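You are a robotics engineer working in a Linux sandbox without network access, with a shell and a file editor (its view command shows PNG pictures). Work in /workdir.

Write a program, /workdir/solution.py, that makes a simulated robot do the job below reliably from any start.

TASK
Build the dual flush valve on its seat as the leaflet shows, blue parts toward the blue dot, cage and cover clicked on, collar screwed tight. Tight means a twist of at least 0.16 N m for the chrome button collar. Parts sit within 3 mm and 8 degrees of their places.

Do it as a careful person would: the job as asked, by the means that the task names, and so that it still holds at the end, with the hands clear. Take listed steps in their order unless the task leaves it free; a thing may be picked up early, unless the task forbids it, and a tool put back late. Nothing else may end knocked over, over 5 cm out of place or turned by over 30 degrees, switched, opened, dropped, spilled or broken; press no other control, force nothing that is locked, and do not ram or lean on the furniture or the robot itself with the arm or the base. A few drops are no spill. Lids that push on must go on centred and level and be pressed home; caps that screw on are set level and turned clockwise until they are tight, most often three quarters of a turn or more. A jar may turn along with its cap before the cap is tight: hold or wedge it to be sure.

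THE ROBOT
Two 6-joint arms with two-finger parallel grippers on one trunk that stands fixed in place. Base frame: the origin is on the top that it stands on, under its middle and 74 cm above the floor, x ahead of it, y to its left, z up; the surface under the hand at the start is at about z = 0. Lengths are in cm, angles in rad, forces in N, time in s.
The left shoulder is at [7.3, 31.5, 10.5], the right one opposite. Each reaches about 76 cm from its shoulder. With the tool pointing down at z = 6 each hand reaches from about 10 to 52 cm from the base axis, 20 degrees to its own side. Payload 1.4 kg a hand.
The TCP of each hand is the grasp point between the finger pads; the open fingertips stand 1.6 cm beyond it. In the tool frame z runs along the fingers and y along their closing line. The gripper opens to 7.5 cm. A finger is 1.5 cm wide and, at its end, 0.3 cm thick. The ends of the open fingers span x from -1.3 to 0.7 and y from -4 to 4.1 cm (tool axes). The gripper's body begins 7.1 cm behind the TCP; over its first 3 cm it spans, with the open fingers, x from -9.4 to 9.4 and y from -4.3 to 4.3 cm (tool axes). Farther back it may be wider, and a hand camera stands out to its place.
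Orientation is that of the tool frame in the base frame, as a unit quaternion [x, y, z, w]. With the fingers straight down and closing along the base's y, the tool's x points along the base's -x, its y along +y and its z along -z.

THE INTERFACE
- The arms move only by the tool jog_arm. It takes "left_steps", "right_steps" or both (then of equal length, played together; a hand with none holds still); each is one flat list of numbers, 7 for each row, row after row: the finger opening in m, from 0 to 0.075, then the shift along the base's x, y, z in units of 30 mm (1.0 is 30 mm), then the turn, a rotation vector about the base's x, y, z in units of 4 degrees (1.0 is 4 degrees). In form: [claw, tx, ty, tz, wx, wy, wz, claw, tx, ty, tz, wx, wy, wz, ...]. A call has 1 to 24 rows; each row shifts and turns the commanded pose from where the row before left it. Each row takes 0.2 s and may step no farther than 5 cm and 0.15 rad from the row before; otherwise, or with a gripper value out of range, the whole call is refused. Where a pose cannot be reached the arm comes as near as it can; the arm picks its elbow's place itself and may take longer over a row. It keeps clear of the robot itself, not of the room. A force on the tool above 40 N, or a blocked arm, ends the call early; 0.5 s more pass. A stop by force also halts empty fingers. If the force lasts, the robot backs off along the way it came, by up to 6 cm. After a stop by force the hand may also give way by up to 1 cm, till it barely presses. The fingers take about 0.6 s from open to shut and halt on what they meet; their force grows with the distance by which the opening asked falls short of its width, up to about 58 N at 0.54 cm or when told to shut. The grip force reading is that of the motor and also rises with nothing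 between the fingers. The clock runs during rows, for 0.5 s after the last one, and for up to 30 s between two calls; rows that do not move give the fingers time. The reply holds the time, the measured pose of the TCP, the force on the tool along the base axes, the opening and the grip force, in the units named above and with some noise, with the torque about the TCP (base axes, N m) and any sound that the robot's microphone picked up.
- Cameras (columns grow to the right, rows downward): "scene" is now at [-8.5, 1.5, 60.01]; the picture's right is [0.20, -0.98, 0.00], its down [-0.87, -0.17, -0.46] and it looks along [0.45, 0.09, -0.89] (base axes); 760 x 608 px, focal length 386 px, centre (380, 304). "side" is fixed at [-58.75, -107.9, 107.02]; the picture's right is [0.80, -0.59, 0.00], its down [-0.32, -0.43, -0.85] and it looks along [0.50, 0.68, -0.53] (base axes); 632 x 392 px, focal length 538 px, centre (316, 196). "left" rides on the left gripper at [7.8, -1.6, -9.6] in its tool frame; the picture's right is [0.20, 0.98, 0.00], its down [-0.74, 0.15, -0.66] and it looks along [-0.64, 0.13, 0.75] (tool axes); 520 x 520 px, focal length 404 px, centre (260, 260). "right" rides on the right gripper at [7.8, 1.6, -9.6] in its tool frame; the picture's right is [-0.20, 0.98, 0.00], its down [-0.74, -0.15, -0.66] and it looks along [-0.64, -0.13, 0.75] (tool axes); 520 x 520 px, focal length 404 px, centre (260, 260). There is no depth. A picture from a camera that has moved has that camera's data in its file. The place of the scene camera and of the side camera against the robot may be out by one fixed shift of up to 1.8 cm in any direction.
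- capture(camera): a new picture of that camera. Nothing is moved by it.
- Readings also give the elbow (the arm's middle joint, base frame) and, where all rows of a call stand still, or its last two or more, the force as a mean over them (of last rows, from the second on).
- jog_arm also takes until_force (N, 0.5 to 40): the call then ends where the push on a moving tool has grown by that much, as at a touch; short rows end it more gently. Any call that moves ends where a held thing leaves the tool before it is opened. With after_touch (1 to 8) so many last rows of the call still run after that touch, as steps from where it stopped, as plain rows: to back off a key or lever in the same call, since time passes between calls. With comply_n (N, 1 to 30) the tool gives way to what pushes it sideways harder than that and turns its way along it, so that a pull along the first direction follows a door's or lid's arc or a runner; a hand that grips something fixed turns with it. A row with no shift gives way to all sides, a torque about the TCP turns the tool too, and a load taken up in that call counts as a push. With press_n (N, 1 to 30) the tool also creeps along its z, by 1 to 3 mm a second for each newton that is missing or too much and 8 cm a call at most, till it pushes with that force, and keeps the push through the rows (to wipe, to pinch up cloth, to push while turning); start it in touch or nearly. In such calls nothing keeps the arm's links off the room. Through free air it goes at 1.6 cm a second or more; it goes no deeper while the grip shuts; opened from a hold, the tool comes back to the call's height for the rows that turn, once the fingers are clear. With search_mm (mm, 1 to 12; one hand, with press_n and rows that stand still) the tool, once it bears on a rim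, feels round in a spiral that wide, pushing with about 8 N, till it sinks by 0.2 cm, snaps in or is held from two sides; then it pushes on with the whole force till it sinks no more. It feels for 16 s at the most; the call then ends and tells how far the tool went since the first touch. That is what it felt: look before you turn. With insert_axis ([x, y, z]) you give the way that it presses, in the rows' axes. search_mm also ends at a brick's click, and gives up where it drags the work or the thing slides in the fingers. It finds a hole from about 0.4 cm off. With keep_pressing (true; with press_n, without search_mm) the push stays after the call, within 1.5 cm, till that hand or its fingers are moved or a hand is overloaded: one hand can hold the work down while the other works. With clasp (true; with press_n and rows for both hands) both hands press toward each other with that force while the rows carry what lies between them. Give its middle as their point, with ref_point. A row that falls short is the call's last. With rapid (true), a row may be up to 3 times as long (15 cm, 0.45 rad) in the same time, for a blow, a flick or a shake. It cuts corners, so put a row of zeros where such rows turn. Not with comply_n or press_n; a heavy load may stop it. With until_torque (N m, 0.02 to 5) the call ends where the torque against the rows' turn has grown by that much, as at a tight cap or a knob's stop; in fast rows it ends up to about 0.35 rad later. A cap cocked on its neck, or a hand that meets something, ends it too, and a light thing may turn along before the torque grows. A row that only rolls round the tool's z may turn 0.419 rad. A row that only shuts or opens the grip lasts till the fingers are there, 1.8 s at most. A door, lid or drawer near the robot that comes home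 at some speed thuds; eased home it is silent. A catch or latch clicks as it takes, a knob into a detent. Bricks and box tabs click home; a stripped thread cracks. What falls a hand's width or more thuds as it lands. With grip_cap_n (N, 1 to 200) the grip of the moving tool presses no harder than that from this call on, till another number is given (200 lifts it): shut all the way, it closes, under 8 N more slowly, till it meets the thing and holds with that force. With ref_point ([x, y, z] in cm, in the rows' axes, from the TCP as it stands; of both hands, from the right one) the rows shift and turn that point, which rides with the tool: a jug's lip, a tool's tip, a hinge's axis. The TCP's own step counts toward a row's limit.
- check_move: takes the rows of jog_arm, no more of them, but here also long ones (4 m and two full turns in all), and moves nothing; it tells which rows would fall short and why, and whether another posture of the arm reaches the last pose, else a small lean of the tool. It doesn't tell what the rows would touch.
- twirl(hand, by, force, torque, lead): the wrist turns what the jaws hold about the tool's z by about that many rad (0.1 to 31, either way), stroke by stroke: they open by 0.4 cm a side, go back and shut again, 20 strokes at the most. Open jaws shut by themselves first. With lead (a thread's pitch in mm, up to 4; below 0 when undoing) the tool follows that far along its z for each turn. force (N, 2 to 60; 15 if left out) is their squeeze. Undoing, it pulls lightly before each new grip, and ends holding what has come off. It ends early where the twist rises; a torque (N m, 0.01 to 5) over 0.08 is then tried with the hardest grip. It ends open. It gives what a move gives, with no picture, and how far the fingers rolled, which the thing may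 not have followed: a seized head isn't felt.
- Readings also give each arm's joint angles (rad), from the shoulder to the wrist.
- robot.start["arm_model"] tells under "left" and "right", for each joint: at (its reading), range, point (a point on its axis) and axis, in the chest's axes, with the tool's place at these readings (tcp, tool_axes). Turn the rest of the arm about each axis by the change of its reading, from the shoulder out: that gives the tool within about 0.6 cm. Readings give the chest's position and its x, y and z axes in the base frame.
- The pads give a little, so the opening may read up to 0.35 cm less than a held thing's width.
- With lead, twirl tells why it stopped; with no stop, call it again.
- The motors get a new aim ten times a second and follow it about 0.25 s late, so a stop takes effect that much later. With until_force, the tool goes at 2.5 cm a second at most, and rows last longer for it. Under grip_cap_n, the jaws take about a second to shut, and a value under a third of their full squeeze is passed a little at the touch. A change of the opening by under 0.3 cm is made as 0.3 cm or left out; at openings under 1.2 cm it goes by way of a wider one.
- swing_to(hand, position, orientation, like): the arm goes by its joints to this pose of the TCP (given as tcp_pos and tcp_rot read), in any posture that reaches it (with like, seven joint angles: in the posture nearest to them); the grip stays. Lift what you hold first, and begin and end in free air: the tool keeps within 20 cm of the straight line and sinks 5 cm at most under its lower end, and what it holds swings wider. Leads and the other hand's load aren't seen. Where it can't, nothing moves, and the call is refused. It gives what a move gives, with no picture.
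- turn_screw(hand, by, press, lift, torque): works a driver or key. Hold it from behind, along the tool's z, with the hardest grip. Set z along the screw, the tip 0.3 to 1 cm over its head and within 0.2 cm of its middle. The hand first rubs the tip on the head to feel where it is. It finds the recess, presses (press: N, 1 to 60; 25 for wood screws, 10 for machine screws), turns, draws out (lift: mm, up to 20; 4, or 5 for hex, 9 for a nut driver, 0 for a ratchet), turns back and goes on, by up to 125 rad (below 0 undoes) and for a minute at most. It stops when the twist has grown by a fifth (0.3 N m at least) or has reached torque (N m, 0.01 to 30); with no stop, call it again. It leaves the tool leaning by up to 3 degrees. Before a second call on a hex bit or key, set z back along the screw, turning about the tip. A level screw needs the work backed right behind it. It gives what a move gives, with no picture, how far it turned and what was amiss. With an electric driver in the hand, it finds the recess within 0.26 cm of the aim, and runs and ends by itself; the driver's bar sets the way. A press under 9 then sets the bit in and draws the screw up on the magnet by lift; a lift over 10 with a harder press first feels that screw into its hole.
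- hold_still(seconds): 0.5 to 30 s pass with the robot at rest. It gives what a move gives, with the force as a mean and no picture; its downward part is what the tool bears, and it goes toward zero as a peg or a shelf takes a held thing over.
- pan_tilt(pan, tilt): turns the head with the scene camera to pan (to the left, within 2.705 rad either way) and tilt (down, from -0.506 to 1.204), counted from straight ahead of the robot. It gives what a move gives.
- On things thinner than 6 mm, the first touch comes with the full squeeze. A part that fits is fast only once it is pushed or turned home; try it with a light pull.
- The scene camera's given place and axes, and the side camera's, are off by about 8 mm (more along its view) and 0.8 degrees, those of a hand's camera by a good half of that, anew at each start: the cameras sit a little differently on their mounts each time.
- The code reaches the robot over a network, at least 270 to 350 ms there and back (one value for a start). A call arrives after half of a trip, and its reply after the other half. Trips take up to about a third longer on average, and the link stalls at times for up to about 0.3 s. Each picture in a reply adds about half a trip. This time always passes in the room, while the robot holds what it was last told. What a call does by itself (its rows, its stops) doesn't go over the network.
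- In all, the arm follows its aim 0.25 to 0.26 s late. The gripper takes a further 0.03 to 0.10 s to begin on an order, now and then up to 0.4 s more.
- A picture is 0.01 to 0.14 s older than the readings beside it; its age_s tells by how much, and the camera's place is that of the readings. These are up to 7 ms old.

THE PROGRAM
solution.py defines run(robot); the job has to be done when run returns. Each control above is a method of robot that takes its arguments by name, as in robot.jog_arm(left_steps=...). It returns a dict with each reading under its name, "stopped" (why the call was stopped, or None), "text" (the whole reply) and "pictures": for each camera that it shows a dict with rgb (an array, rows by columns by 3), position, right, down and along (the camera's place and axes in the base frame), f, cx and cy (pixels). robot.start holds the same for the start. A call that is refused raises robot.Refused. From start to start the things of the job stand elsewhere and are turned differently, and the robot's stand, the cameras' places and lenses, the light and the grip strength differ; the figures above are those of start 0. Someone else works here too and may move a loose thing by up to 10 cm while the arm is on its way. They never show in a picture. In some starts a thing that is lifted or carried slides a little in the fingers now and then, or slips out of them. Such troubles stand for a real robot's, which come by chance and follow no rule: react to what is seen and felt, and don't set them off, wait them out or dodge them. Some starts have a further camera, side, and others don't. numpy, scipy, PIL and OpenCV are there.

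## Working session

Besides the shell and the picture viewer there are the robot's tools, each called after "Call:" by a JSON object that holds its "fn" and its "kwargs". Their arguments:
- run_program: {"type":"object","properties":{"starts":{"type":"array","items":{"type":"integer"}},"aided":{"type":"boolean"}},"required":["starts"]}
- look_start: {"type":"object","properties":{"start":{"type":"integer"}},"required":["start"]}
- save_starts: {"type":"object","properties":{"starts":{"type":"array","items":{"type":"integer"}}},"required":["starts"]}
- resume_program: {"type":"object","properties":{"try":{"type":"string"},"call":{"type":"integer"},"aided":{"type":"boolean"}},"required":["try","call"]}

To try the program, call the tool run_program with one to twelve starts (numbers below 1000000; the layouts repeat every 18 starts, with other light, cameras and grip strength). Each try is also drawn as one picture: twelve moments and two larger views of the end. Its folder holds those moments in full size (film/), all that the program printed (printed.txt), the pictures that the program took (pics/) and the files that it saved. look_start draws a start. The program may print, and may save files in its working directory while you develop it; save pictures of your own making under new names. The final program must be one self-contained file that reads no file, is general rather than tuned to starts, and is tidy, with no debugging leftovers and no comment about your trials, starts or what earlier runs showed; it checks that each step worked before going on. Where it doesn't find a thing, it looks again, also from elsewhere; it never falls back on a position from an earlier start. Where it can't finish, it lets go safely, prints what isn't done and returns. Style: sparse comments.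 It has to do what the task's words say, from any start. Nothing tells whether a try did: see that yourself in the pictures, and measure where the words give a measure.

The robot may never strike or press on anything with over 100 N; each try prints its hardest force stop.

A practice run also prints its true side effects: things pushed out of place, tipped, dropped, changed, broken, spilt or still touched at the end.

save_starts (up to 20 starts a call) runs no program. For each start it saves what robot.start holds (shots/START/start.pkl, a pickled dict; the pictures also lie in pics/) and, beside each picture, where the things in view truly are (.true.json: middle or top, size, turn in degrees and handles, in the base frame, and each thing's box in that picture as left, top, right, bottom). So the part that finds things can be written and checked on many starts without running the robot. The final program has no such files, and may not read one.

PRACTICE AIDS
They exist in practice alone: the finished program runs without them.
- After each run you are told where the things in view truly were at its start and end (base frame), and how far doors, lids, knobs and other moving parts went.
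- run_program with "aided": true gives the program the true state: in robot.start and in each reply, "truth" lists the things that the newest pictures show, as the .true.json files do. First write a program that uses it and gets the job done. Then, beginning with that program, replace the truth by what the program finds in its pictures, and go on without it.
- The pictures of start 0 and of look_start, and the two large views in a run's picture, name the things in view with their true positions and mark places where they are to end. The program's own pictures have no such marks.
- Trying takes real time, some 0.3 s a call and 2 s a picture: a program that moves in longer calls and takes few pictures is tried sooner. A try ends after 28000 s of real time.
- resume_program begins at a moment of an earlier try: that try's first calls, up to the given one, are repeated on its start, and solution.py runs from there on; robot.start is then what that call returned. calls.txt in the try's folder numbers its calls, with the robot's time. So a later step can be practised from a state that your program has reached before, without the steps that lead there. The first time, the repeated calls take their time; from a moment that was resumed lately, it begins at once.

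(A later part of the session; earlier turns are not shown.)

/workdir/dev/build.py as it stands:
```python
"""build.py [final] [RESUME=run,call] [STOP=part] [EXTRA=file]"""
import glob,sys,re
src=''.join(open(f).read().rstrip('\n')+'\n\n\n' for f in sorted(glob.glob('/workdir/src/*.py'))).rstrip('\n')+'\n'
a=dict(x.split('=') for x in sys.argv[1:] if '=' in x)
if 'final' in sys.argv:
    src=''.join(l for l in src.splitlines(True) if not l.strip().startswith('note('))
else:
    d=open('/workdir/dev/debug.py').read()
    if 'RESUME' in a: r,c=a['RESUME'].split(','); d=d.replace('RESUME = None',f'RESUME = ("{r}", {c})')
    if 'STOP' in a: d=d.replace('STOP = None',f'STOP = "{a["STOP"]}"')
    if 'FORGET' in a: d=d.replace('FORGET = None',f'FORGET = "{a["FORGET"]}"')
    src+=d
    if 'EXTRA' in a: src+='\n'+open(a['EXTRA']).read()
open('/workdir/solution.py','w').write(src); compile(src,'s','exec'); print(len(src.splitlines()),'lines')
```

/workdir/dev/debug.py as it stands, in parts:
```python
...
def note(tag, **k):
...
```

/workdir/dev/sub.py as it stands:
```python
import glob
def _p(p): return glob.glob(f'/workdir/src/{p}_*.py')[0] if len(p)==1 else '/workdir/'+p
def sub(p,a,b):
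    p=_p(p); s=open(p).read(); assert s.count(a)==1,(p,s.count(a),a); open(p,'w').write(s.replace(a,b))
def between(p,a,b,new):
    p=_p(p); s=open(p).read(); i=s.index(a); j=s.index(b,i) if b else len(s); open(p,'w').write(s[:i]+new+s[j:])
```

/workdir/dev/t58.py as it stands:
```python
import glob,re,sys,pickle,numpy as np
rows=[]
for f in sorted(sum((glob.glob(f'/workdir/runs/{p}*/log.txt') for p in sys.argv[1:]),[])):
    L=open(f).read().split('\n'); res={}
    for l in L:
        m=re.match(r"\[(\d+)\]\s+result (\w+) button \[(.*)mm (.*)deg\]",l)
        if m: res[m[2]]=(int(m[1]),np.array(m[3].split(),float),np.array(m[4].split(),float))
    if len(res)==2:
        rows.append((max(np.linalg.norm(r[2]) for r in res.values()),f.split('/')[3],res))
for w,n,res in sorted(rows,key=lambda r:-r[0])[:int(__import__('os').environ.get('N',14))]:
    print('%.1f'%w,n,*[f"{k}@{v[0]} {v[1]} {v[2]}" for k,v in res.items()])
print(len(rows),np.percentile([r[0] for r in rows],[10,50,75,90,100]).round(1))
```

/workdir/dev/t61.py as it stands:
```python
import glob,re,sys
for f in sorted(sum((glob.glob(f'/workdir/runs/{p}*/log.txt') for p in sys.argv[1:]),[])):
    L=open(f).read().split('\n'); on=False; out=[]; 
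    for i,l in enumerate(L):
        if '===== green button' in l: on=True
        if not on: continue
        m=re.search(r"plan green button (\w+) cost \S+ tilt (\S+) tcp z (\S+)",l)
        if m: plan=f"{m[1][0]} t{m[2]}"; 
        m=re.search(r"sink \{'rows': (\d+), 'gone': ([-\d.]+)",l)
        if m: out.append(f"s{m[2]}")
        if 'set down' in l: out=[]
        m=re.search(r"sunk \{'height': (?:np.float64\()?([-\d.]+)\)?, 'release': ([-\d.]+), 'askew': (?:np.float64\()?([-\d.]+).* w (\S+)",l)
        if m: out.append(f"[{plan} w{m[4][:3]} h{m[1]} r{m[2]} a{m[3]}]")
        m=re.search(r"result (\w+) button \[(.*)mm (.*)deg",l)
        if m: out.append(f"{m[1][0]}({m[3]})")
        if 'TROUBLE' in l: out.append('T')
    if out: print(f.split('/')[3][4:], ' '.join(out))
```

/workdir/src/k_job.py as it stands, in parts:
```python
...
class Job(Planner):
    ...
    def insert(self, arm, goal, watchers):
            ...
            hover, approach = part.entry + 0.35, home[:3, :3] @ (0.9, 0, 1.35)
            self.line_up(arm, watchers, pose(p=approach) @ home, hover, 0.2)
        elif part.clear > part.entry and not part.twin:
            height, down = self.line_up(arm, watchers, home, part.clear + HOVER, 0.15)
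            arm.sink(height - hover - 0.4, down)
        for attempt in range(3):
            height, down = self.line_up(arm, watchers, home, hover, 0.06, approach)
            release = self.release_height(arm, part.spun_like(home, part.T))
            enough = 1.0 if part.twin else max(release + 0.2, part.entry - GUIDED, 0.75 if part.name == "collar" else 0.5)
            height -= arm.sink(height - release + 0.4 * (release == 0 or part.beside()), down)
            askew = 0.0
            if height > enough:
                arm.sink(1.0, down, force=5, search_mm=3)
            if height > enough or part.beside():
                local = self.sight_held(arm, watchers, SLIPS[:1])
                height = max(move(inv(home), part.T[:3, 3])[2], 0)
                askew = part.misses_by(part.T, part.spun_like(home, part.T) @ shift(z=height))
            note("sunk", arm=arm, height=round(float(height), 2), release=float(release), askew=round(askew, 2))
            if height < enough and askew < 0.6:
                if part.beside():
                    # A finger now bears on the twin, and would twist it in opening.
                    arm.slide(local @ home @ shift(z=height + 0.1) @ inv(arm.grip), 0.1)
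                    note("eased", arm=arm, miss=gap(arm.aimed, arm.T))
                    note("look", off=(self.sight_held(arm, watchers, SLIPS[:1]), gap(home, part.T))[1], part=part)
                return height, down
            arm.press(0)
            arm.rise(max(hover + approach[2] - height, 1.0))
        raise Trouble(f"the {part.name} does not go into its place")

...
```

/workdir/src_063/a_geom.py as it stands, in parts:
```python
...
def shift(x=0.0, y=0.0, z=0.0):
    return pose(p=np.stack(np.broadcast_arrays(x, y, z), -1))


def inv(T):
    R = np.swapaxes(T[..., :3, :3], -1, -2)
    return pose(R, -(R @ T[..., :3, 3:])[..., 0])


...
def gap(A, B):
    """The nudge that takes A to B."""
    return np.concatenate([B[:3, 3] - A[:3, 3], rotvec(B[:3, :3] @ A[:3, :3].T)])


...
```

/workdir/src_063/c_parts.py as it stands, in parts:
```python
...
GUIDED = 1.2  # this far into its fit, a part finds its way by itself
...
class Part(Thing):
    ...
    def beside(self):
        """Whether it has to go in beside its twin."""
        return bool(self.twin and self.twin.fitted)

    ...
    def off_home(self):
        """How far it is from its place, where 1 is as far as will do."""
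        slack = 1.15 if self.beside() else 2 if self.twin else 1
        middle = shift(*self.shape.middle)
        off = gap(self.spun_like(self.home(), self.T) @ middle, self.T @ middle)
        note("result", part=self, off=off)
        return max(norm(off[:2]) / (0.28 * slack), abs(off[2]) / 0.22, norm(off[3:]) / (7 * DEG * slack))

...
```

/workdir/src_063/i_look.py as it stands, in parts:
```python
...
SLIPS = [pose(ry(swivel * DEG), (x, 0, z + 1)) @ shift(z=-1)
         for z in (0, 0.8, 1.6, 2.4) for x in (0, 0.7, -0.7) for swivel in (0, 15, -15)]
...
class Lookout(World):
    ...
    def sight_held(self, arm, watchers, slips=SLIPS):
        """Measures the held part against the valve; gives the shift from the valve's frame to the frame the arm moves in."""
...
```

Call:
{"fn": "resume_program", "kwargs": {"try": "runs/054_start86", "call": 494}}

```text
start 86: the program ran to its end; ended at 1372 s after 43 calls; force stops 0; side effects: none; picture: runs/066_start86/film.png
truly, at the start (base frame, cm): red valve washer middle [33.4, -2.6, 0.5], turned 0.0 degrees; grey lift tube middle [41.4, 39.6, 3.9], turned -12.0 degrees; blue float middle [19.1, 17.8, 2.1], turned 89.0 degrees; green float middle [45.1, -18.9, 1.3], turned 133.0 degrees; blue push rod middle [27.3, -9.6, 2.5], turned -90.0 degrees; blue dotted button middle [23.0, 7.8, 1.1], turned -130.0 degrees; green push rod middle [27.3, -13.8, 2.5], turned -90.0 degrees; green dotted button middle [15.5, -2.7, 1.1], turned -163.0 degrees; valve cage middle [16.2, -15.3, 3.1], turned 174.0 degrees; grey valve cover middle [26.2, 32.5, 1.2], turned 91.0 degrees; chrome button collar middle [38.0, -10.6, 1.7], turned -32.0 degrees; valve leaflet middle [63.0, 14.6, 13.3], turned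 -102.0 degrees
truly, at the end (base frame, cm): red valve washer middle [33.3, 11.8, 2.9], turned 16.0 degrees; grey lift tube middle [33.3, 11.9, 6.7], turned -57.0 degrees; blue float middle [33.3, 16.8, 7.5], turned 39.0 degrees; green float middle [33.3, 6.8, 6.7], turned -156.0 degrees; blue dotted button middle [33.3, 12.9, 15.8], turned 90.0 degrees; green dotted button middle [33.2, 10.9, 15.8], turned -91.0 degrees; valve cage middle [33.3, 11.8, 7.6], turned -90.0 degrees; grey valve cover middle [33.3, 11.8, 12.4], turned 90.0 degrees; chrome button collar middle [33.3, 11.8, 13.8], turned -21.0 degrees
The valve is built.
```

```bash
cd /workdir; grep -h "sunk\|eased\|look\|result" runs/06[56]_start86/log.txt | cut -c1-200
```

```text
[530]   sunk {'height': 0.71, 'release': 0.75, 'askew': 0.26}  F [ 1.4  -2.39  4.39] M [ 0.05 -0.01  0.  ] w 1.89
[531]   eased {} [-0.8 -1.8 -0.2mm -0.5 -0.6 -0.3deg] F [-0.9  1.7 -1.8] M [-0.01 -0.04  0.01] w 1.89
[533]   look green button [-0.2 -1.4 7.6mm -0.5 -0.5 -0.3deg]
[538]   result green button [0.6 0.5 0.3mm -2.1 -0.2 0.4deg]
[540]   result blue button [0.0 -0.3 0.3mm 2.2 -0.4 -2.0deg]
[523]   sunk {'height': 0.75, 'release': 0.9, 'askew': 0.22}  F [ 1.67 -2.2   4.65] M [0.06 0.01 0.04] w 1.89
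[524]   eased {} [0.0 -0.9 0.0mm -0.3 -0.3 -0.1deg] F [-0.3  1.1 -1.1] M [-0.02 -0.03 -0.01] w 1.89
[526]   look green button [0.4 -0.8 8.2mm -0.2 -0.3 -0.1deg]
[531]   result green button [-0.7 1.4 0.4mm -3.8 -3.9 0.3deg]
[533]   result blue button [-0.3 0.5 0.5mm 0.8 -0.6 -2.4deg]
```

```bash
cd /workdir/dev; cat > e21.py <<'E'
from sub import *
sub('k','''            enough = 1.0 if part.twin else max(release + 0.2, part.entry - GUIDED, 0.75 if part.name == "collar" else 0.5)
''','''            enough = 1.1 if part.twin else max(release + 0.2, part.entry - GUIDED, 0.75 if part.name == "collar" else 0.5)
''')
sub('k','shift(z=height + 0.1) @ inv(arm.grip), 0.1)','shift(z=min(height + 0.1, 1.05)) @ inv(arm.grip), 0.1)')
sub('k','''                    note("look", off=(self.sight_held(arm, watchers, SLIPS[:1]), gap(home, part.T))[1], part=part)
''','')
sub('c','slack = 1.15 if self.beside()','slack = 1.05 if self.beside()')
E
python3 e21.py; cd ..; python3 dev/build.py; cat dev/sum.sh
```

```text
2830 lines
#!/bin/bash
# sum.sh run-prefix : troubles, odd results and timing
for d in /workdir/runs/$1*; do echo "== $(basename $d) $(tail -1 $d/log.txt)"; grep "TROUBLE\|REPLY\|Error" $d/log.txt | grep -v "heard: snap'\]" | cut -c1-170 | head -${2:-14}
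awk '/sunk/{n++} /result/{r++} /set down/{s++} /hover/{h++} END{print "   sunk",n,"results",r,"setdowns",s,"hovers",h}' $d/log.txt; grep "result.*button" $d/log.txt | tail -2; done
```

Call:
{"fn": "run_program", "kwargs": {"starts": [98,99,100,101,102,103,104,105,106,107,108,109]}}

```text
start 98: the program ran to its end; ended at 1568 s after 624 calls; force stops 0; side effects: none; picture: runs/067_start98/film.png
truly, at the start (base frame, cm): red valve washer middle [20.6, 13.1, 0.5], turned -35.0 degrees; grey lift tube middle [39.8, 38.2, 3.9], turned -156.0 degrees; blue float middle [13.0, 49.7, 2.1], turned 101.0 degrees; green float middle [22.6, 3.4, 1.3], turned -87.0 degrees; blue push rod middle [27.3, -9.6, 2.5], turned -90.0 degrees; blue dotted button middle [37.8, 46.9, 1.1], turned -41.0 degrees; green push rod middle [27.3, -13.8, 2.5], turned -90.0 degrees; green dotted button middle [52.3, -16.3, 1.1], turned 88.0 degrees; valve cage middle [34.3, -10.7, 3.1], turned -104.0 degrees; grey valve cover middle [21.1, 32.2, 1.2], turned 14.0 degrees; chrome button collar middle [36.8, -25.2, 1.7], turned 139.0 degrees; valve leaflet middle [54.7, 10.2, 13.3], turned -85.0 degrees
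truly, at the end (base frame, cm): red valve washer middle [33.3, 11.8, 2.9], turned -11.0 degrees; grey lift tube middle [33.3, 11.8, 6.7], turned 158.0 degrees; blue float middle [33.3, 16.8, 7.5], turned -49.0 degrees; green float middle [33.3, 6.7, 6.7], turned -99.0 degrees; blue dotted button middle [33.2, 12.8, 15.8], turned 87.0 degrees; green dotted button middle [33.2, 10.7, 15.8], turned -93.0 degrees; valve cage middle [33.3, 11.8, 7.6], turned -90.0 degrees; grey valve cover middle [33.3, 11.8, 12.4], turned -90.0 degrees; chrome button collar middle [33.3, 11.8, 13.8], turned 174.0 degrees
The valve is built.

start 99: the program ran to its end; ended at 1500 s after 575 calls; force stops 0; side effects: none; picture: runs/067_start99/film.png
truly, at the start (base frame, cm): red valve washer middle [16.5, 1.4, 0.5], turned -171.0 degrees; grey lift tube middle [21.6, 9.3, 3.9], turned -5.0 degrees; blue float middle [11.0, 17.1, 2.1], turned -142.0 degrees; green float middle [20.2, -37.9, 1.3], turned -73.0 degrees; blue dotted button middle [41.7, 15.5, 1.1], turned 85.0 degrees; green dotted button middle [48.5, -17.0, 1.1], turned 171.0 degrees; valve cage middle [43.3, -31.4, 3.1], turned 3.0 degrees; grey valve cover middle [43.7, 22.0, 1.2], turned 175.0 degrees; chrome button collar middle [16.3, -13.2, 1.7], turned 44.0 degrees; valve leaflet middle [63.2, -5.0, 13.3], turned -86.0 degrees
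truly, at the end (base frame, cm): red valve washer middle [33.3, -8.2, 2.9], turned 139.0 degrees; grey lift tube middle [33.2, -8.2, 6.7], turned -37.0 degrees; blue float middle [33.3, -3.2, 7.5], turned 173.0 degrees; green float middle [33.3, -13.1, 6.7], turned 80.0 degrees; blue dotted button middle [33.3, -7.1, 15.8], turned 90.0 degrees; green dotted button middle [33.3, -9.2, 15.8], turned -87.0 degrees; valve cage middle [33.3, -8.2, 7.6], turned -90.0 degrees; grey valve cover middle [33.3, -8.2, 12.4], turned 90.0 degrees; chrome button collar middle [33.3, -8.2, 13.8], turned 62.0 degrees
The valve is built.

start 100: the program ran to its end; ended at 1284 s after 509 calls; force stops 0; side effects: none; picture: runs/067_start100/film.png
truly, at the start (base frame, cm): red valve washer middle [25.2, 13.3, 0.5], turned 123.0 degrees; grey lift tube middle [14.2, 15.2, 3.9], turned 76.0 degrees; blue float middle [21.3, 23.2, 2.1], turned -125.0 degrees; green float middle [30.2, -32.0, 1.3], turned -85.0 degrees; blue push rod middle [27.3, -19.6, 2.5], turned -90.0 degrees; blue dotted button middle [43.8, 16.3, 1.1], turned -6.0 degrees; green push rod middle [27.3, -23.8, 2.5], turned -90.0 degrees; green dotted button middle [38.1, -20.4, 1.1], turned -8.0 degrees; valve cage middle [13.7, -4.0, 3.1], turned -136.0 degrees; grey valve cover middle [38.7, 35.2, 1.2], turned 153.0 degrees; chrome button collar middle [30.0, -12.3, 1.7], turned -173.0 degrees; valve leaflet middle [59.1, -5.3, 13.3], turned -93.0 degrees
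truly, at the end (base frame, cm): red valve washer middle [33.2, 1.8, 2.9], turned 114.0 degrees; grey lift tube middle [33.2, 1.8, 6.7], turned 67.0 degrees; blue float middle [33.2, 6.8, 7.5], turned 153.0 degrees; green float middle [33.3, -3.2, 6.7], turned 23.0 degrees; blue push rod middle [33.3, 2.8, 14.0], turned -77.0 degrees; blue dotted button middle [33.2, 2.7, 15.8], turned 91.0 degrees; green push rod middle [33.3, 0.8, 14.0], turned -78.0 degrees; green dotted button middle [33.2, 0.7, 15.8], turned -89.0 degrees; valve cage middle [33.3, 1.8, 7.6], turned -90.0 degrees; grey valve cover middle [33.3, 1.8, 12.4], turned 90.0 degrees; chrome button collar middle [33.3, 1.8, 13.8], turned -161.0 degrees
The valve is built.

start 101: the program ran to its end; ended at 1482 s after 562 calls; force stops 0; side effects: none; picture: runs/067_start101/film.png
truly, at the start (base frame, cm): red valve washer middle [17.1, -21.6, 0.5], turned 47.0 degrees; grey lift tube middle [39.5, -2.9, 3.9], turned -136.0 degrees; blue float middle [41.7, 5.8, 2.1], turned 84.0 degrees; green float middle [36.7, -61.5, 1.3], turned -98.0 degrees; blue push rod middle [27.3, -49.6, 2.5], turned -90.0 degrees; blue dotted button middle [22.8, -11.5, 1.1], turned 138.0 degrees; green push rod middle [27.3, -53.8, 2.5], turned -90.0 degrees; green dotted button middle [43.0, -55.6, 1.1], turned 78.0 degrees; valve cage middle [13.0, -47.5, 3.1], turned -44.0 degrees; grey valve cover middle [12.5, -3.4, 1.2], turned 61.0 degrees; chrome button collar middle [37.1, -42.0, 1.7], turned -17.0 degrees
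truly, at the end (base frame, cm): red valve washer middle [33.3, -28.2, 2.9], turned 45.0 degrees; grey lift tube middle [33.3, -28.1, 6.7], turned 179.0 degrees; blue float middle [33.3, -23.2, 7.5], turned 115.0 degrees; green float middle [33.4, -33.2, 6.7], turned -128.0 degrees; blue dotted button middle [33.3, -27.1, 15.8], turned 90.0 degrees; green dotted button middle [33.3, -29.2, 15.8], turned -92.0 degrees; valve cage middle [33.3, -28.2, 7.6], turned -90.0 degrees; grey valve cover middle [33.3, -28.2, 12.4], turned -90.0 degrees; chrome button collar middle [33.3, -28.2, 13.8], turned -14.0 degrees
The valve is built.

start 102: the program ran to its end; ended at 1402 s after 555 calls; force stops 0; side effects: none; picture: runs/067_start102/film.png
truly, at the start (base frame, cm): red valve washer middle [43.3, 23.5, 0.5], turned 72.0 degrees; grey lift tube middle [32.9, 22.4, 3.9], turned 112.0 degrees; blue float middle [45.5, 9.0, 2.1], turned -3.0 degrees; green float middle [27.7, -7.8, 1.3], turned 147.0 degrees; blue push rod middle [27.3, -19.6, 2.5], turned -90.0 degrees; blue dotted button middle [19.3, 5.0, 1.1], turned 83.0 degrees; green push rod middle [27.3, -23.8, 2.5], turned -90.0 degrees; green dotted button middle [15.9, -15.1, 1.1], turned -106.0 degrees; valve cage middle [39.8, -19.8, 3.1], turned 142.0 degrees; grey valve cover middle [38.9, 34.7, 1.2], turned 127.0 degrees; chrome button collar middle [20.0, -3.6, 1.7], turned 56.0 degrees; valve leaflet middle [62.5, 7.1, 13.3], turned -96.0 degrees
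truly, at the end (base frame, cm): red valve washer middle [33.4, 1.8, 2.9], turned 30.0 degrees; grey lift tube middle [33.4, 1.8, 6.7], turned 82.0 degrees; blue float middle [33.4, 6.8, 7.5], turned -55.0 degrees; green float middle [33.3, -3.2, 6.7], turned 164.0 degrees; blue dotted button middle [33.3, 2.8, 15.8], turned 90.0 degrees; green dotted button middle [33.3, 0.8, 15.8], turned -90.0 degrees; valve cage middle [33.3, 1.8, 7.6], turned -90.0 degrees; grey valve cover middle [33.3, 1.8, 12.4], turned 90.0 degrees; chrome button collar middle [33.3, 1.8, 13.8], turned 54.0 degrees
The valve is built.

start 103: the program ran to its end; ended at 1363 s after 525 calls; force stops 0; side effects: none; picture: runs/067_start103/film.png
truly, at the start (base frame, cm): red valve washer middle [22.0, 2.4, 0.5], turned 131.0 degrees; grey lift tube middle [20.3, 10.1, 3.9], turned 5.0 degrees; blue float middle [47.7, 33.9, 2.1], turned 142.0 degrees; green float middle [45.9, -21.3, 1.3], turned 31.0 degrees; blue push rod middle [27.3, -19.6, 2.5], turned -90.0 degrees; blue dotted button middle [41.8, 19.7, 1.1], turned 168.0 degrees; green push rod middle [27.3, -23.8, 2.5], turned -90.0 degrees; green dotted button middle [57.5, -20.6, 1.1], turned 61.0 degrees; valve cage middle [13.9, -16.6, 3.1], turned 24.0 degrees; grey valve cover middle [30.0, 26.5, 1.2], turned 42.0 degrees; chrome button collar middle [35.5, -30.7, 1.7], turned 11.0 degrees; valve leaflet middle [58.8, 6.3, 13.3], turned -85.0 degrees
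truly, at the end (base frame, cm): red valve washer middle [33.3, 1.8, 2.9], turned 143.0 degrees; grey lift tube middle [33.3, 1.8, 6.7], turned 22.0 degrees; blue float middle [33.3, 6.8, 7.5], turned 62.0 degrees; green float middle [33.4, -3.2, 6.7], turned 112.0 degrees; blue dotted button middle [33.2, 2.8, 15.8], turned 91.0 degrees; green dotted button middle [33.3, 0.7, 15.8], turned -89.0 degrees; valve cage middle [33.3, 1.8, 7.6], turned -90.0 degrees; grey valve cover middle [33.3, 1.8, 12.4], turned 90.0 degrees; chrome button collar middle [33.3, 1.8, 13.8], turned 58.0 degrees
The valve is built.

start 104: the program ran to its end; ended at 1340 s after 501 calls; force stops 0; side effects: none; picture: runs/067_start104/film.png
truly, at the start (base frame, cm): red valve washer middle [33.4, -2.6, 0.5], turned 0.0 degrees; grey lift tube middle [41.4, 39.6, 3.9], turned -12.0 degrees; blue float middle [19.1, 17.8, 2.1], turned 89.0 degrees; green float middle [45.1, -18.9, 1.3], turned 133.0 degrees; blue push rod middle [27.3, -9.6, 2.5], turned -90.0 degrees; blue dotted button middle [23.0, 7.8, 1.1], turned -130.0 degrees; green push rod middle [27.3, -13.8, 2.5], turned -90.0 degrees; green dotted button middle [15.5, -2.7, 1.1], turned -163.0 degrees; valve cage middle [16.2, -15.3, 3.1], turned 174.0 degrees; grey valve cover middle [26.2, 32.5, 1.2], turned 91.0 degrees; chrome button collar middle [38.0, -10.6, 1.7], turned -32.0 degrees; valve leaflet middle [63.0, 14.6, 13.3], turned -102.0 degrees
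truly, at the end (base frame, cm): red valve washer middle [33.3, 11.8, 2.9], turned 18.0 degrees; grey lift tube middle [33.2, 11.8, 6.7], turned -63.0 degrees; blue float middle [33.3, 16.8, 7.5], turned 29.0 degrees; green float middle [33.3, 6.8, 6.7], turned -156.0 degrees; blue push rod middle [33.3, 12.8, 14.0], turned -58.0 degrees; blue dotted button middle [33.3, 12.9, 15.8], turned 90.0 degrees; green push rod middle [33.3, 10.8, 14.0], turned -34.0 degrees; green dotted button middle [33.3, 10.7, 15.8], turned -96.0 degrees; valve cage middle [33.3, 11.8, 7.6], turned -90.0 degrees; grey valve cover middle [33.3, 11.8, 12.4], turned 90.0 degrees; chrome button collar middle [33.3, 11.8, 13.8], turned -16.0 degrees
The valve is built.

start 105: the program ran to its end; ended at 1427 s after 551 calls; force stops 0; side effects: none; picture: runs/067_start105/film.png
truly, at the start (base frame, cm): red valve washer middle [39.9, 6.7, 0.5], turned 164.0 degrees; grey lift tube middle [16.4, 18.3, 3.9], turned -126.0 degrees; blue float middle [21.6, 34.6, 2.1], turned -135.0 degrees; green float middle [37.2, 20.2, 1.3], turned -174.0 degrees; blue dotted button middle [41.4, 41.8, 1.1], turned 62.0 degrees; green dotted button middle [9.7, -2.8, 1.1], turned 20.0 degrees; valve cage middle [50.8, -18.8, 3.1], turned -57.0 degrees; grey valve cover middle [25.1, 45.9, 1.2], turned 90.0 degrees; chrome button collar middle [35.6, -26.2, 1.7], turned 145.0 degrees; valve leaflet middle [57.0, 15.6, 13.3], turned -89.0 degrees
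truly, at the end (base frame, cm): red valve washer middle [28.3, 6.8, 2.9], turned 166.0 degrees; grey lift tube middle [28.2, 6.8, 6.7], turned -157.0 degrees; blue float middle [28.3, 11.7, 7.5], turned 80.0 degrees; green float middle [28.3, 1.7, 6.7], turned 128.0 degrees; blue dotted button middle [28.3, 7.8, 15.8], turned 93.0 degrees; green dotted button middle [28.3, 5.7, 15.8], turned -84.0 degrees; valve cage middle [28.3, 6.8, 7.6], turned -90.0 degrees; grey valve cover middle [28.3, 6.8, 12.4], turned 90.0 degrees; chrome button collar middle [28.3, 6.8, 13.8], turned -143.0 degrees
Trying again: the jaws did not close on the green push rod
The valve is built.

start 106: the program ran to its end; ended at 1476 s after 571 calls; force stops 0; side effects: none; picture: runs/067_start106/film.png
truly, at the start (base frame, cm): red valve washer middle [11.3, 16.6, 0.5], turned 20.0 degrees; grey lift tube middle [45.0, -5.1, 3.9], turned -177.0 degrees; blue float middle [25.8, 4.6, 2.1], turned -96.0 degrees; green float middle [32.9, -39.5, 1.3], turned -27.0 degrees; blue dotted button middle [21.2, 11.6, 1.1], turned -25.0 degrees; green dotted button middle [53.6, -42.8, 1.1], turned 81.0 degrees; valve cage middle [16.2, -14.3, 3.1], turned 44.0 degrees; grey valve cover middle [35.0, 18.6, 1.2], turned 86.0 degrees; chrome button collar middle [51.7, -33.1, 1.7], turned 169.0 degrees; valve leaflet middle [63.9, -4.3, 13.3], turned -96.0 degrees
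truly, at the end (base frame, cm): red valve washer middle [33.3, -8.2, 2.9], turned -9.0 degrees; grey lift tube middle [33.3, -8.2, 6.7], turned -163.0 degrees; blue float middle [33.3, -3.2, 7.5], turned -82.0 degrees; green float middle [33.3, -13.2, 6.7], turned 75.0 degrees; blue dotted button middle [33.3, -7.1, 15.8], turned 89.0 degrees; green dotted button middle [33.3, -9.2, 15.8], turned -90.0 degrees; valve cage middle [33.3, -8.2, 7.6], turned -90.0 degrees; grey valve cover middle [33.3, -8.2, 12.4], turned 90.0 degrees; chrome button collar middle [33.3, -8.2, 13.8], turned -136.0 degrees
The valve is built.

start 107: the program ran to its end; ended at 1516 s after 580 calls; force stops 0; side effects: none; picture: runs/067_start107/film.png
truly, at the start (base frame, cm): red valve washer middle [15.7, 25.0, 0.5], turned 163.0 degrees; grey lift tube middle [26.2, 36.4, 3.9], turned -103.0 degrees; blue float middle [24.6, 8.0, 2.1], turned -61.0 degrees; green float middle [19.1, -5.6, 1.3], turned -131.0 degrees; blue push rod middle [27.3, 0.4, 2.5], turned -90.0 degrees; blue dotted button middle [7.8, 51.4, 1.1], turned -10.0 degrees; green push rod middle [27.3, -3.8, 2.5], turned -90.0 degrees; green dotted button middle [15.6, 9.4, 1.1], turned -166.0 degrees; valve cage middle [45.4, -9.4, 3.1], turned 175.0 degrees; grey valve cover middle [40.8, 46.8, 1.2], turned -167.0 degrees; chrome button collar middle [45.4, 28.1, 1.7], turned 75.0 degrees; valve leaflet middle [62.9, 29.3, 13.3], turned -82.0 degrees
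truly, at the end (base frame, cm): red valve washer middle [33.2, 21.8, 2.9], turned 96.0 degrees; grey lift tube middle [33.2, 21.9, 6.7], turned -127.0 degrees; blue float middle [33.4, 26.8, 7.5], turned 0.0 degrees; green float middle [33.3, 16.7, 6.7], turned -144.0 degrees; blue push rod middle [33.3, 22.8, 14.0], turned -48.0 degrees; blue dotted button middle [33.3, 22.8, 15.8], turned 89.0 degrees; green push rod middle [33.3, 20.8, 14.0], turned -31.0 degrees; green dotted button middle [33.3, 20.8, 15.8], turned -91.0 degrees; valve cage middle [33.3, 21.8, 7.6], turned -90.0 degrees; grey valve cover middle [33.3, 21.8, 12.4], turned 90.0 degrees; chrome button collar middle [33.3, 21.8, 13.8], turned 85.0 degrees
Trying again: the left arm stopped short (out of reach)
Trying again: the left arm stopped short (out of reach)
Trying again: the left arm cannot reach that far
Trying again: the blue float is not where it was seen
The valve is built.

start 108: the program ran to its end; ended at 1423 s after 539 calls; force stops 0; side effects: none; picture: runs/067_start108/film.png
truly, at the start (base frame, cm): red valve washer middle [21.2, 47.9, 0.5], turned -165.0 degrees; grey lift tube middle [39.7, 27.7, 3.9], turned 123.0 degrees; blue float middle [15.9, 6.0, 2.1], turned -40.0 degrees; green float middle [14.7, 19.5, 1.3], turned 11.0 degrees; blue dotted button middle [20.5, 39.5, 1.1], turned 121.0 degrees; green dotted button middle [31.3, -0.9, 1.1], turned 161.0 degrees; valve cage middle [47.7, -20.1, 3.1], turned -129.0 degrees; grey valve cover middle [38.1, 49.5, 1.2], turned -151.0 degrees; chrome button collar middle [3.4, 10.0, 1.7], turned 144.0 degrees
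truly, at the end (base frame, cm): red valve washer middle [28.3, 16.8, 2.9], turned 77.0 degrees; grey lift tube middle [28.3, 16.7, 6.7], turned 94.0 degrees; blue float middle [28.3, 21.8, 7.5], turned -52.0 degrees; green float middle [28.3, 11.8, 6.7], turned -62.0 degrees; blue dotted button middle [28.3, 17.9, 15.8], turned 89.0 degrees; green dotted button middle [28.4, 15.8, 15.8], turned -91.0 degrees; valve cage middle [28.3, 16.8, 7.6], turned -90.0 degrees; grey valve cover middle [28.3, 16.8, 12.4], turned 90.0 degrees; chrome button collar middle [28.3, 16.8, 13.8], turned -122.0 degrees
The valve is built.

start 109: the program ran to its end; ended at 1404 s after 546 calls; force stops 0; side effects: none; picture: runs/067_start109/film.png
truly, at the start (base frame, cm): red valve washer middle [45.7, 23.4, 0.5], turned -30.0 degrees; grey lift tube middle [42.9, -26.7, 3.9], turned -148.0 degrees; blue float middle [30.4, 11.9, 2.1], turned -68.0 degrees; green float middle [16.8, -14.5, 1.3], turned -180.0 degrees; blue dotted button middle [31.3, 26.8, 1.1], turned 15.0 degrees; green dotted button middle [37.3, -44.9, 1.1], turned 162.0 degrees; valve cage middle [18.5, -47.2, 3.1], turned -4.0 degrees; grey valve cover middle [22.4, -2.0, 1.2], turned -92.0 degrees; chrome button collar middle [27.2, -22.2, 1.7], turned 109.0 degrees; valve leaflet middle [63.3, -16.0, 13.3], turned -92.0 degrees
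truly, at the end (base frame, cm): red valve washer middle [33.3, -8.2, 2.9], turned -78.0 degrees; grey lift tube middle [33.3, -8.1, 6.7], turned -103.0 degrees; blue float middle [33.3, -3.1, 7.5], turned -55.0 degrees; green float middle [33.3, -13.2, 6.7], turned -179.0 degrees; blue dotted button middle [33.3, -7.2, 15.8], turned 90.0 degrees; green dotted button middle [33.3, -9.3, 15.8], turned -91.0 degrees; valve cage middle [33.3, -8.2, 7.6], turned -90.0 degrees; grey valve cover middle [33.3, -8.2, 12.4], turned -90.0 degrees; chrome button collar middle [33.3, -8.2, 13.8], turned 143.0 degrees
The valve is built.
```

```bash
cd /workdir; python3 dev/t61.py 067; N=6 python3 dev/t58.py 067; dev/sum.sh 067_start107; grep -n "=====\|plan\|TROUBLE\|inspect\|set down" runs/067_start107/log.txt | cut -c1-190 | head -50
```

```text
start100 s0.41 s0.43 [r t30 w1.8 h0.89 r0.9 a0.35] g(-0.0 -0.1 1.7) b(4.1 -0.9 -0.7)
start101 s0.82 s0.86 [r t20 w1.8 h0.76 r0.9 a0.12] g(-1.4 0.1 -1.4) b(1.9 0.4 -0.4)
start102 s0.93 s1.0 [l t30 w1.8 h0.57 r0.6 a0.44] g(-4.4 0.5 4.6) b(1.0 0.5 -1.8)
start103 s0.36 s0.38 [r t30 w1.8 h0.92 r0.9 a0.23] g(-1.6 -0.2 1.6) b(4.3 -1.2 -2.4)
start104 s0.77 s0.82 [l t20 w1.9 h0.85 r0.9 a0.2] g(-0.5 3.1 -4.5) b(1.5 -0.7 -2.7)
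start105 s0.82 [l t20 w4.0 h0.8 r0.0 a0.18] g(-0.8 2.0 5.8) b(1.3 -1.5 2.6)
start106 s0.61 s0.61 [r t20 w1.9 h1.03 r0.9 a0.13] g(-1.4 2.2 0.8) b(0.9 -0.3 -0.4)
start107 s0.79 s0.86 [l t20 w1.9 h0.8 r0.9 a0.24] g(-2.1 -0.2 -0.2) b(1.5 -0.8 -2.6)
start108 s0.77 s0.81 [l t20 w1.9 h0.73 r0.9 a0.2] g(-2.3 0.8 -0.9) b(0.8 -0.4 -2.1)
start109 s0.68 s0.69 [r t20 w1.8 h0.73 r0.75 a0.1] g(-1.2 0.5 0.6) b(3.6 -0.6 -1.9)
start98 s0.95 s0.99 [l t20 w1.8 h0.62 r0.6 a0.22] g(-1.4 -1.2 -0.7) b(4.2 -0.9 -5.4)
start99 s0.85 s0.87 [r t20 w1.9 h0.76 r0.9 a0.05] g(-0.5 -1.1 4.4) b(0.5 -0.7 0.8)
6.9 067_start98 blue@620 [-0.4 -1.   0.3] [ 4.2 -0.9 -5.4] green@618 [-0.3 -0.4  0.1] [-1.4 -1.2 -0.7]
6.4 067_start102 blue@551 [ 1.2  1.3 -0.2] [ 1.   0.5 -1.8] green@549 [ 2.4  1.7 -0.5] [-4.4  0.5  4.6]
6.2 067_start105 blue@547 [0.3 0.4 0.4] [ 1.3 -1.5  2.6] green@545 [ 0.8  0.4 -0.4] [-0.8  2.   5.8]
5.5 067_start104 blue@497 [0.3 0.  0.2] [ 1.5 -0.7 -2.7] green@495 [ 0.7 -0.7 -0.1] [-0.5  3.1 -4.5]
5.1 067_start103 blue@521 [ 0.9 -2.  -0.6] [ 4.3 -1.2 -2.4] green@519 [ 0.6 -1.8 -0.4] [-1.6 -0.2  1.6]
4.6 067_start99 blue@571 [-0.4 -0.5  0.5] [ 0.5 -0.7  0.8] green@569 [-0.7 -0.1  0.3] [-0.5 -1.1  4.4]
12 [2.6 4.4 5.7 6.4 6.9]
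== 067_start107 [580] end 1283s
[53]    REPLY None ["left hand out of reach, approached as far as the arm can: row 1 (row 1: the arm would meet the robot's body; short by 0.7 cm and 0.035 rad)"]
[53] TROUBLE the left arm stopped short (out of reach)
[59]    REPLY None ["left hand out of reach, approached as far as the arm can: row 2 (row 2: the arm would meet the robot's body; short by 0.7 cm and 0.0 rad)"]
[59] TROUBLE the left arm stopped short (out of reach)
[196] TROUBLE the left arm cannot reach that far
[218] TROUBLE the blue float is not where it was seen
   sunk 11 results 14 setdowns 3 hovers 34
[575]   result green button [0.6 0.4 -0.0mm -2.1 -0.2 -0.2deg]
[577]   result blue button [-0.1 -0.3 0.0mm 1.5 -0.8 -2.6deg]
10:[49] ===== washer 287s
11:[49] plan washer left cost 0.7+1.1 tilt -0 tcp z 2.17 at [17.42 24.93 -0.  ]  []
12:[51] inspect washer score 0.80 edges 0.70 167 moved [-2.9 -0.3 0.1mm 0.3 0.0 0.0deg] z 0.01
14:[53] TROUBLE the left arm stopped short (out of reach)
15:[55] plan washer left cost 1.0+1.6 tilt -10 tcp z 2.16 at [17.14 24.9   0.01]  []
16:[58] inspect washer score 0.75 edges 0.70 161 moved [0.5 1.0 0.3mm -0.8 0.3 0.0deg] z 0.04
18:[59] TROUBLE the left arm stopped short (out of reach)
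19:[61] plan washer left cost 2.7+1.3 tilt -5 tcp z 2.17 at [17.19 25.    0.04]  []
20:[64] inspect washer score 0.76 edges 0.67 164 moved [-0.6 -0.7 -0.3mm 0.4 -0.3 -0.0deg] z 0.01
45:[96] ===== lift tube 346s
46:[96] plan lift tube left cost 0.0+0.0 tilt 10 tcp z 7.32 at [28.27 36.14  0.  ]  []
47:[98] inspect lift tube score 0.73 edges 0.67 164 moved [-3.9 0.5 3.7mm 0.5 -0.4 0.0deg] z 0.37
67:[124] ===== cage 399s
68:[124] plan cage left cost 2.2+6.6 tilt -45 tcp z 8.27 at [ 46.27 -15.58   3.56]  [(array([24., 51.]), np.float64(1.0))]
69:[128] inspect cage score 0.41 edges 0.53 431 moved [-1.6 -0.2 5.3mm -0.8 -0.3 -0.5deg] z 4.09
74:[140]   set down {} [0.7 2.7 3.9mm 0.1 -0.1 0.3deg] F [-0.39  0.06  2.41] M [0.03 0.08 0.02] w 5.47
75:[143] plan cage left cost 0.3+0.8 tilt 20 tcp z 8.49 at [24.07 51.56  0.  ]  []
76:[145] inspect cage score 0.52 edges 0.70 409 moved [-1.2 0.4 2.0mm 0.9 0.5 -0.4deg] z 0.20
103:[181] ===== blue float 520s
104:[181] plan blue float left cost 0.3+1.0 tilt 10 tcp z 2.82 at [26.17  7.53  0.  ]  []
105:[185] inspect blue float score 0.70 edges 0.69 132 moved [-1.0 0.3 0.7mm -0.3 -0.0 -0.0deg] z 0.07
111:[196] TROUBLE the left arm cannot reach that far
113:[202]   set down {} [1.1 0.1 3.1mm -0.1 0.1 -0.0deg] F [0.25 0.32 3.05] M [0.03 0.   0.02] w 3.3
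114:[215] plan blue float left cost 0.3+1.0 tilt 10 tcp z 2.82 at [32.11 57.31  0.  ]  []
115:[218] inspect blue float score 0.00 edges 0.00 130 moved [3.0 -0.7 0.5mm 0.2 1.0 0.0deg] z 0.05
116:[218] TROUBLE the blue float is not where it was seen
120:[229] plan blue float left cost 0.4+1.4 tilt -10 tcp z 2.80 at [28.89 48.47 -0.  ]  []
121:[231] inspect blue float score 0.43 edges 0.63 108 moved [-1.1 0.4 2.8mm 0.6 0.2 0.0deg] z 0.28
137:[257] ===== green float 642s
138:[257] plan green float left cost 0.1+0.4 tilt 15 tcp z 2.41 at [20.41 -6.12  0.  ]  []
139:[262] inspect green float score 0.86 edges 0.84 100 moved [-2.2 -0.6 3.1mm -0.7 0.2 -0.0deg] z 0.31
160:[291] ===== cover 697s
161:[291] plan cover left cost 0.6+0.1 tilt 15 tcp z 3.03 at [43.07 46.41 -0.  ]  []
162:[294] inspect cover score 0.69 edges 0.74 350 moved [-1.0 4.3 2.5mm 1.8 0.1 0.4deg] z 0.25
185:[324] ===== blue push rod 761s
186:[324] plan blue push rod left cost 0.2+0.3 tilt 20 tcp z 4.19 at [28.81 -0.23  0.6 ]  []
187:[328] inspect blue push rod score 0.42 edges 0.60 30 moved [-1.1 0.7 0.6mm 0.4 -0.7 0.0deg] z 0.54
206:[354] ===== green push rod 818s
207:[354] plan green push rod left cost 0.3+0.3 tilt 20 tcp z 4.19 at [28.8  -4.69  0.58]  []
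208:[358] inspect green push rod score 0.72 edges 0.82 31 moved [-1.9 0.1 0.1mm 1.2 0.4 -0.0deg] z 0.51
227:[385] ===== collar 864s
228:[385] plan collar left cost 0.3+1.9 tilt 25 tcp z 3.07 at [47.34 27.4   0.  ]  []
229:[387] inspect collar score 0.54 edges 0.58 253 moved [0.3 3.3 1.3mm 0.1 -0.9 -0.0deg] z 0.13
298:[500] ===== blue button 1148s
299:[500] plan blue button left cost 0.0+5.5 tilt -0 tcp z 2.62 at [ 8.7  51.63  0.41]  [(array([14., 50.]), np.float64(1.0))]
300:[502] inspect blue button score 0.67 edges 0.77 95 moved [-0.8 1.4 0.1mm 0.3 0.1 0.1deg] z 0.42
305:[512]   set down {} [0.4 -1.9 3.3mm -0.7 0.3 -0.1deg] F [-0.31  0.03  2.17] M [ 0.    0.07 -0.03] w 1.93
306:[515] plan blue button left cost 0.7+0.6 tilt 20 tcp z 3.22 at [14.05 50.07  0.  ]  []
307:[518] inspect blue button score 0.79 edges 0.75 114 moved [-3.1 0.4 4.1mm 0.7 0.4 -1.9deg] z 0.42
322:[540] ===== green button 1216s
```

```bash
cd /workdir; awk -F'[][]' '$2>=181 && $2<=232' runs/067_start107/log.txt | cut -c1-190; echo; grep -n -B6 -A12 "TROUBLE" runs/067_start105/log.txt | cut -c1-190; grep -B3 -A8 "release': 0.0, 'askew': 0.18" runs/067_start105/log.txt | cut -c1-190
```

```text
[181] placed cage own 0.67/295 0.74/265 base 0.78/120 0.70/233
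[181]   result cage [-0.0 -0.1 0.4mm -0.2 -0.2 -0.3deg]
[181]   result cage [-0.0 -0.1 0.4mm -0.2 -0.2 -0.3deg]
[181] ===== blue float 520s
[181] plan blue float left cost 0.3+1.0 tilt 10 tcp z 2.82 at [26.17  7.53  0.  ]  []
[185] inspect blue float score 0.70 edges 0.69 132 moved [-1.0 0.3 0.7mm -0.3 -0.0 -0.0deg] z 0.07
[188]   reach {'crept': array([0., 0., 0.])} [0.2 1.1 1.1mm 0.2 -0.2 0.4deg] F [-0.4  0.   0.8] M [0.05 0.01 0.01] w 5.8
[189]   gripped {}  F [-0.51 -0.24  0.76] M [ 0.01 -0.01  0.06] w 3.38
[196] SLIP blue float 0.13 -> 0.46 [3.8 -0.5 21.1mm 0.8 0.1 -0.3deg]
[196] held blue float own 0.62/116 0.58/48 base 0.55/80 0.73/278 grip [0.1 -0.0 -0.1mm 0.0 0.0 -0.0deg] local [-1.1 1.1 0.0mm 0.4 0.1 0.4deg]
[196]   hover blue float [6.1 -1.1 -6.2mm -0.7 -1.9 0.0deg]
[196] TROUBLE the left arm cannot reach that far
[202]   sink {'rows': 9, 'gone': 1.26} [0.1 -0.4 -12.6mm 0.0 0.0 0.0deg] F [0.25 0.32 3.05] M [0.03 0.   0.02] w 3.3
[202]   set down {} [1.1 0.1 3.1mm -0.1 0.1 -0.0deg] F [0.25 0.32 3.05] M [0.03 0.   0.02] w 3.3
[215] plan blue float left cost 0.3+1.0 tilt 10 tcp z 2.82 at [32.11 57.31  0.  ]  []
[218] inspect blue float score 0.00 edges 0.00 130 moved [3.0 -0.7 0.5mm 0.2 1.0 0.0deg] z 0.05
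[218] TROUBLE the blue float is not where it was seen
[225] search {'low': {'blue float': 0.0}}
[227] search {'low': {'blue float': 0.0}}
[229] search {'low': {}}
[229] plan blue float left cost 0.4+1.4 tilt -10 tcp z 2.80 at [28.89 48.47 -0.  ]  []
[231] inspect blue float score 0.43 edges 0.63 108 moved [-1.1 0.4 2.8mm 0.6 0.2 0.0deg] z 0.28

171-[282] inspect green push rod score 0.73 edges 0.82 33 moved [-0.5 -0.3 0.1mm 1.5 0.7 -0.0deg] z 0.40
172-[285]   reach {'crept': array([ 0.,  0., -0.])} [0.1 3.5 -2.3mm 1.1 0.4 -0.2deg] F [-0.4  2.6 -0.2] M [ 0.   -0.01  0.  ] w 2.63
173-[290]   reach {'crept': array([-0.04,  0.04, -0.57])} [0.7 1.5 -5.6mm 0.1 0.2 0.2deg] F [ 0.7 -3.4  1.1] M [0.   0.01 0.  ] w 2.63
174-[295]   reach {'crept': array([ 0.04, -0.09, -0.5 ])} [2.4 -3.8 1.7mm -1.1 -0.2 0.1deg] F [-0.4  3.7 -0.6] M [-0.01  0.06 -0.02] w 2.63
175-[300]   reach {'crept': array([-0.  , -0.05, -0.35])} [-0.3 -0.6 1.6mm -0.5 -0.1 -0.2deg] F [-0.4 -0.4  1.1] M [ 0.03  0.04 -0.07] w 2.63
176-[301]   gripped {}  F [-0.25  1.13  0.43] M [ 0.    0.03 -0.11] w 1.15
177:[303] TROUBLE the jaws did not close on the green push rod
178-[305] plan green push rod right cost 0.4+0.5 tilt 25 tcp z 4.17 at [ 21.87 -19.46   0.4 ]  []
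179-[310] inspect green push rod score 0.67 edges 0.80 31 moved [0.1 0.9 -0.1mm -1.9 0.2 0.0deg] z 0.57
180-[313]   reach {'crept': array([-0.,  0.,  0.])} [-0.2 0.1 -0.2mm 0.0 -0.0 0.0deg] F [ 1.1 -0.7  1.4] M [0.06 0.04 0.04] w 2.81
181-[314]   gripped {}  F [ 0.19 -0.42  0.6 ] M [0.02 0.   0.01] w 0.52
182-[320] held green push rod own 0.75/50 0.70/18 base 0.56/298 0.65/148 grip [-0.2 -0.0 -0.0mm 0.4 -1.4 -0.2deg] local [1.0 -0.5 0.4mm 0.6 -0.1 0.1deg]
183-[320]   hover green push rod [-1.4 -2.1 16.2mm 0.6 -1.2 0.0deg]
184-[321]   settle {'q': array([ 2. ,  3.9, -1.5,  4. ,  4.2, -0.8])} [-0.3 -0.6 -1.3mm -0.4 -0.0 0.1deg] F [0.4 1.6 1.7] M [-0.01  0.03  0.04] w 0.52
185-[322]   settle {'q': array([ 0.3,  1.9, -4. ,  4.3, -1.6, -2.2])} [-0.4 -0.1 0.2mm -0.1 0.1 0.2deg] F [1.8 2.1 1.5] M [-0.02  0.04  0.03] w 0.52
186-[324] held green push rod own 0.71/49 0.76/17 base 0.54/310 0.62/148 grip [0.0 -0.0 0.0mm -0.0 0.1 0.0deg] local [0.8 -0.4 1.2mm 0.7 -0.2 0.0deg]
187-[324]   hover green push rod [-0.2 -0.2 -0.6mm 0.1 0.4 -0.0deg]
188-[325]   sink {'rows': 7, 'gone': 2.12} [-0.1 1.0 -21.2mm -0.1 -0.1 -0.0deg] F [3.   3.57 2.64] M [-0.01  0.04  0.04] w 0.52
189-[325]   sunk {'height': 0.07, 'release': 0.15, 'askew': 0.0}  F [3.   3.57 2.64] M [-0.01  0.04  0.04] w 0.52
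[536]   hover green button [0.4 0.3 0.3mm -0.2 -0.2 0.3deg]
[537]   sink {'rows': 7, 'gone': 0.82} [-0.8 -1.9 -8.2mm -1.1 -0.1 -0.1deg] F [ 1.25 -1.91  3.49] M [0.09 0.06 0.01] w 4.03
[539] held green button own 0.64/66 0.44/34 base 0.65/47 0.59/69 grip [-0.1 0.0 0.2mm 0.1 -0.0 0.1deg] local [2.3 0.6 1.0mm -0.2 -0.1 0.6deg]
[539]   sunk {'height': 0.8, 'release': 0.0, 'askew': 0.18}  F [ 1.25 -1.91  3.49] M [0.09 0.06 0.01] w 4.03
[540]   eased {} [-1.1 -1.0 -0.1mm -0.7 0.2 -0.3deg] F [-1.6  0.5 -0.9] M [-0.03  0.01  0.01] w 4.03
[545] placed green button own 0.90/61 0.42/23 base 0.72/25 0.57/69
[545]   result green button [0.8 0.4 -0.4mm -0.8 2.0 5.8deg]
[547] placed blue button own 0.54/73 0.39/24 base 0.72/25 0.59/69
[547]   result blue button [0.3 0.4 0.4mm 1.3 -1.5 2.6deg]
[551] end 1262s
```

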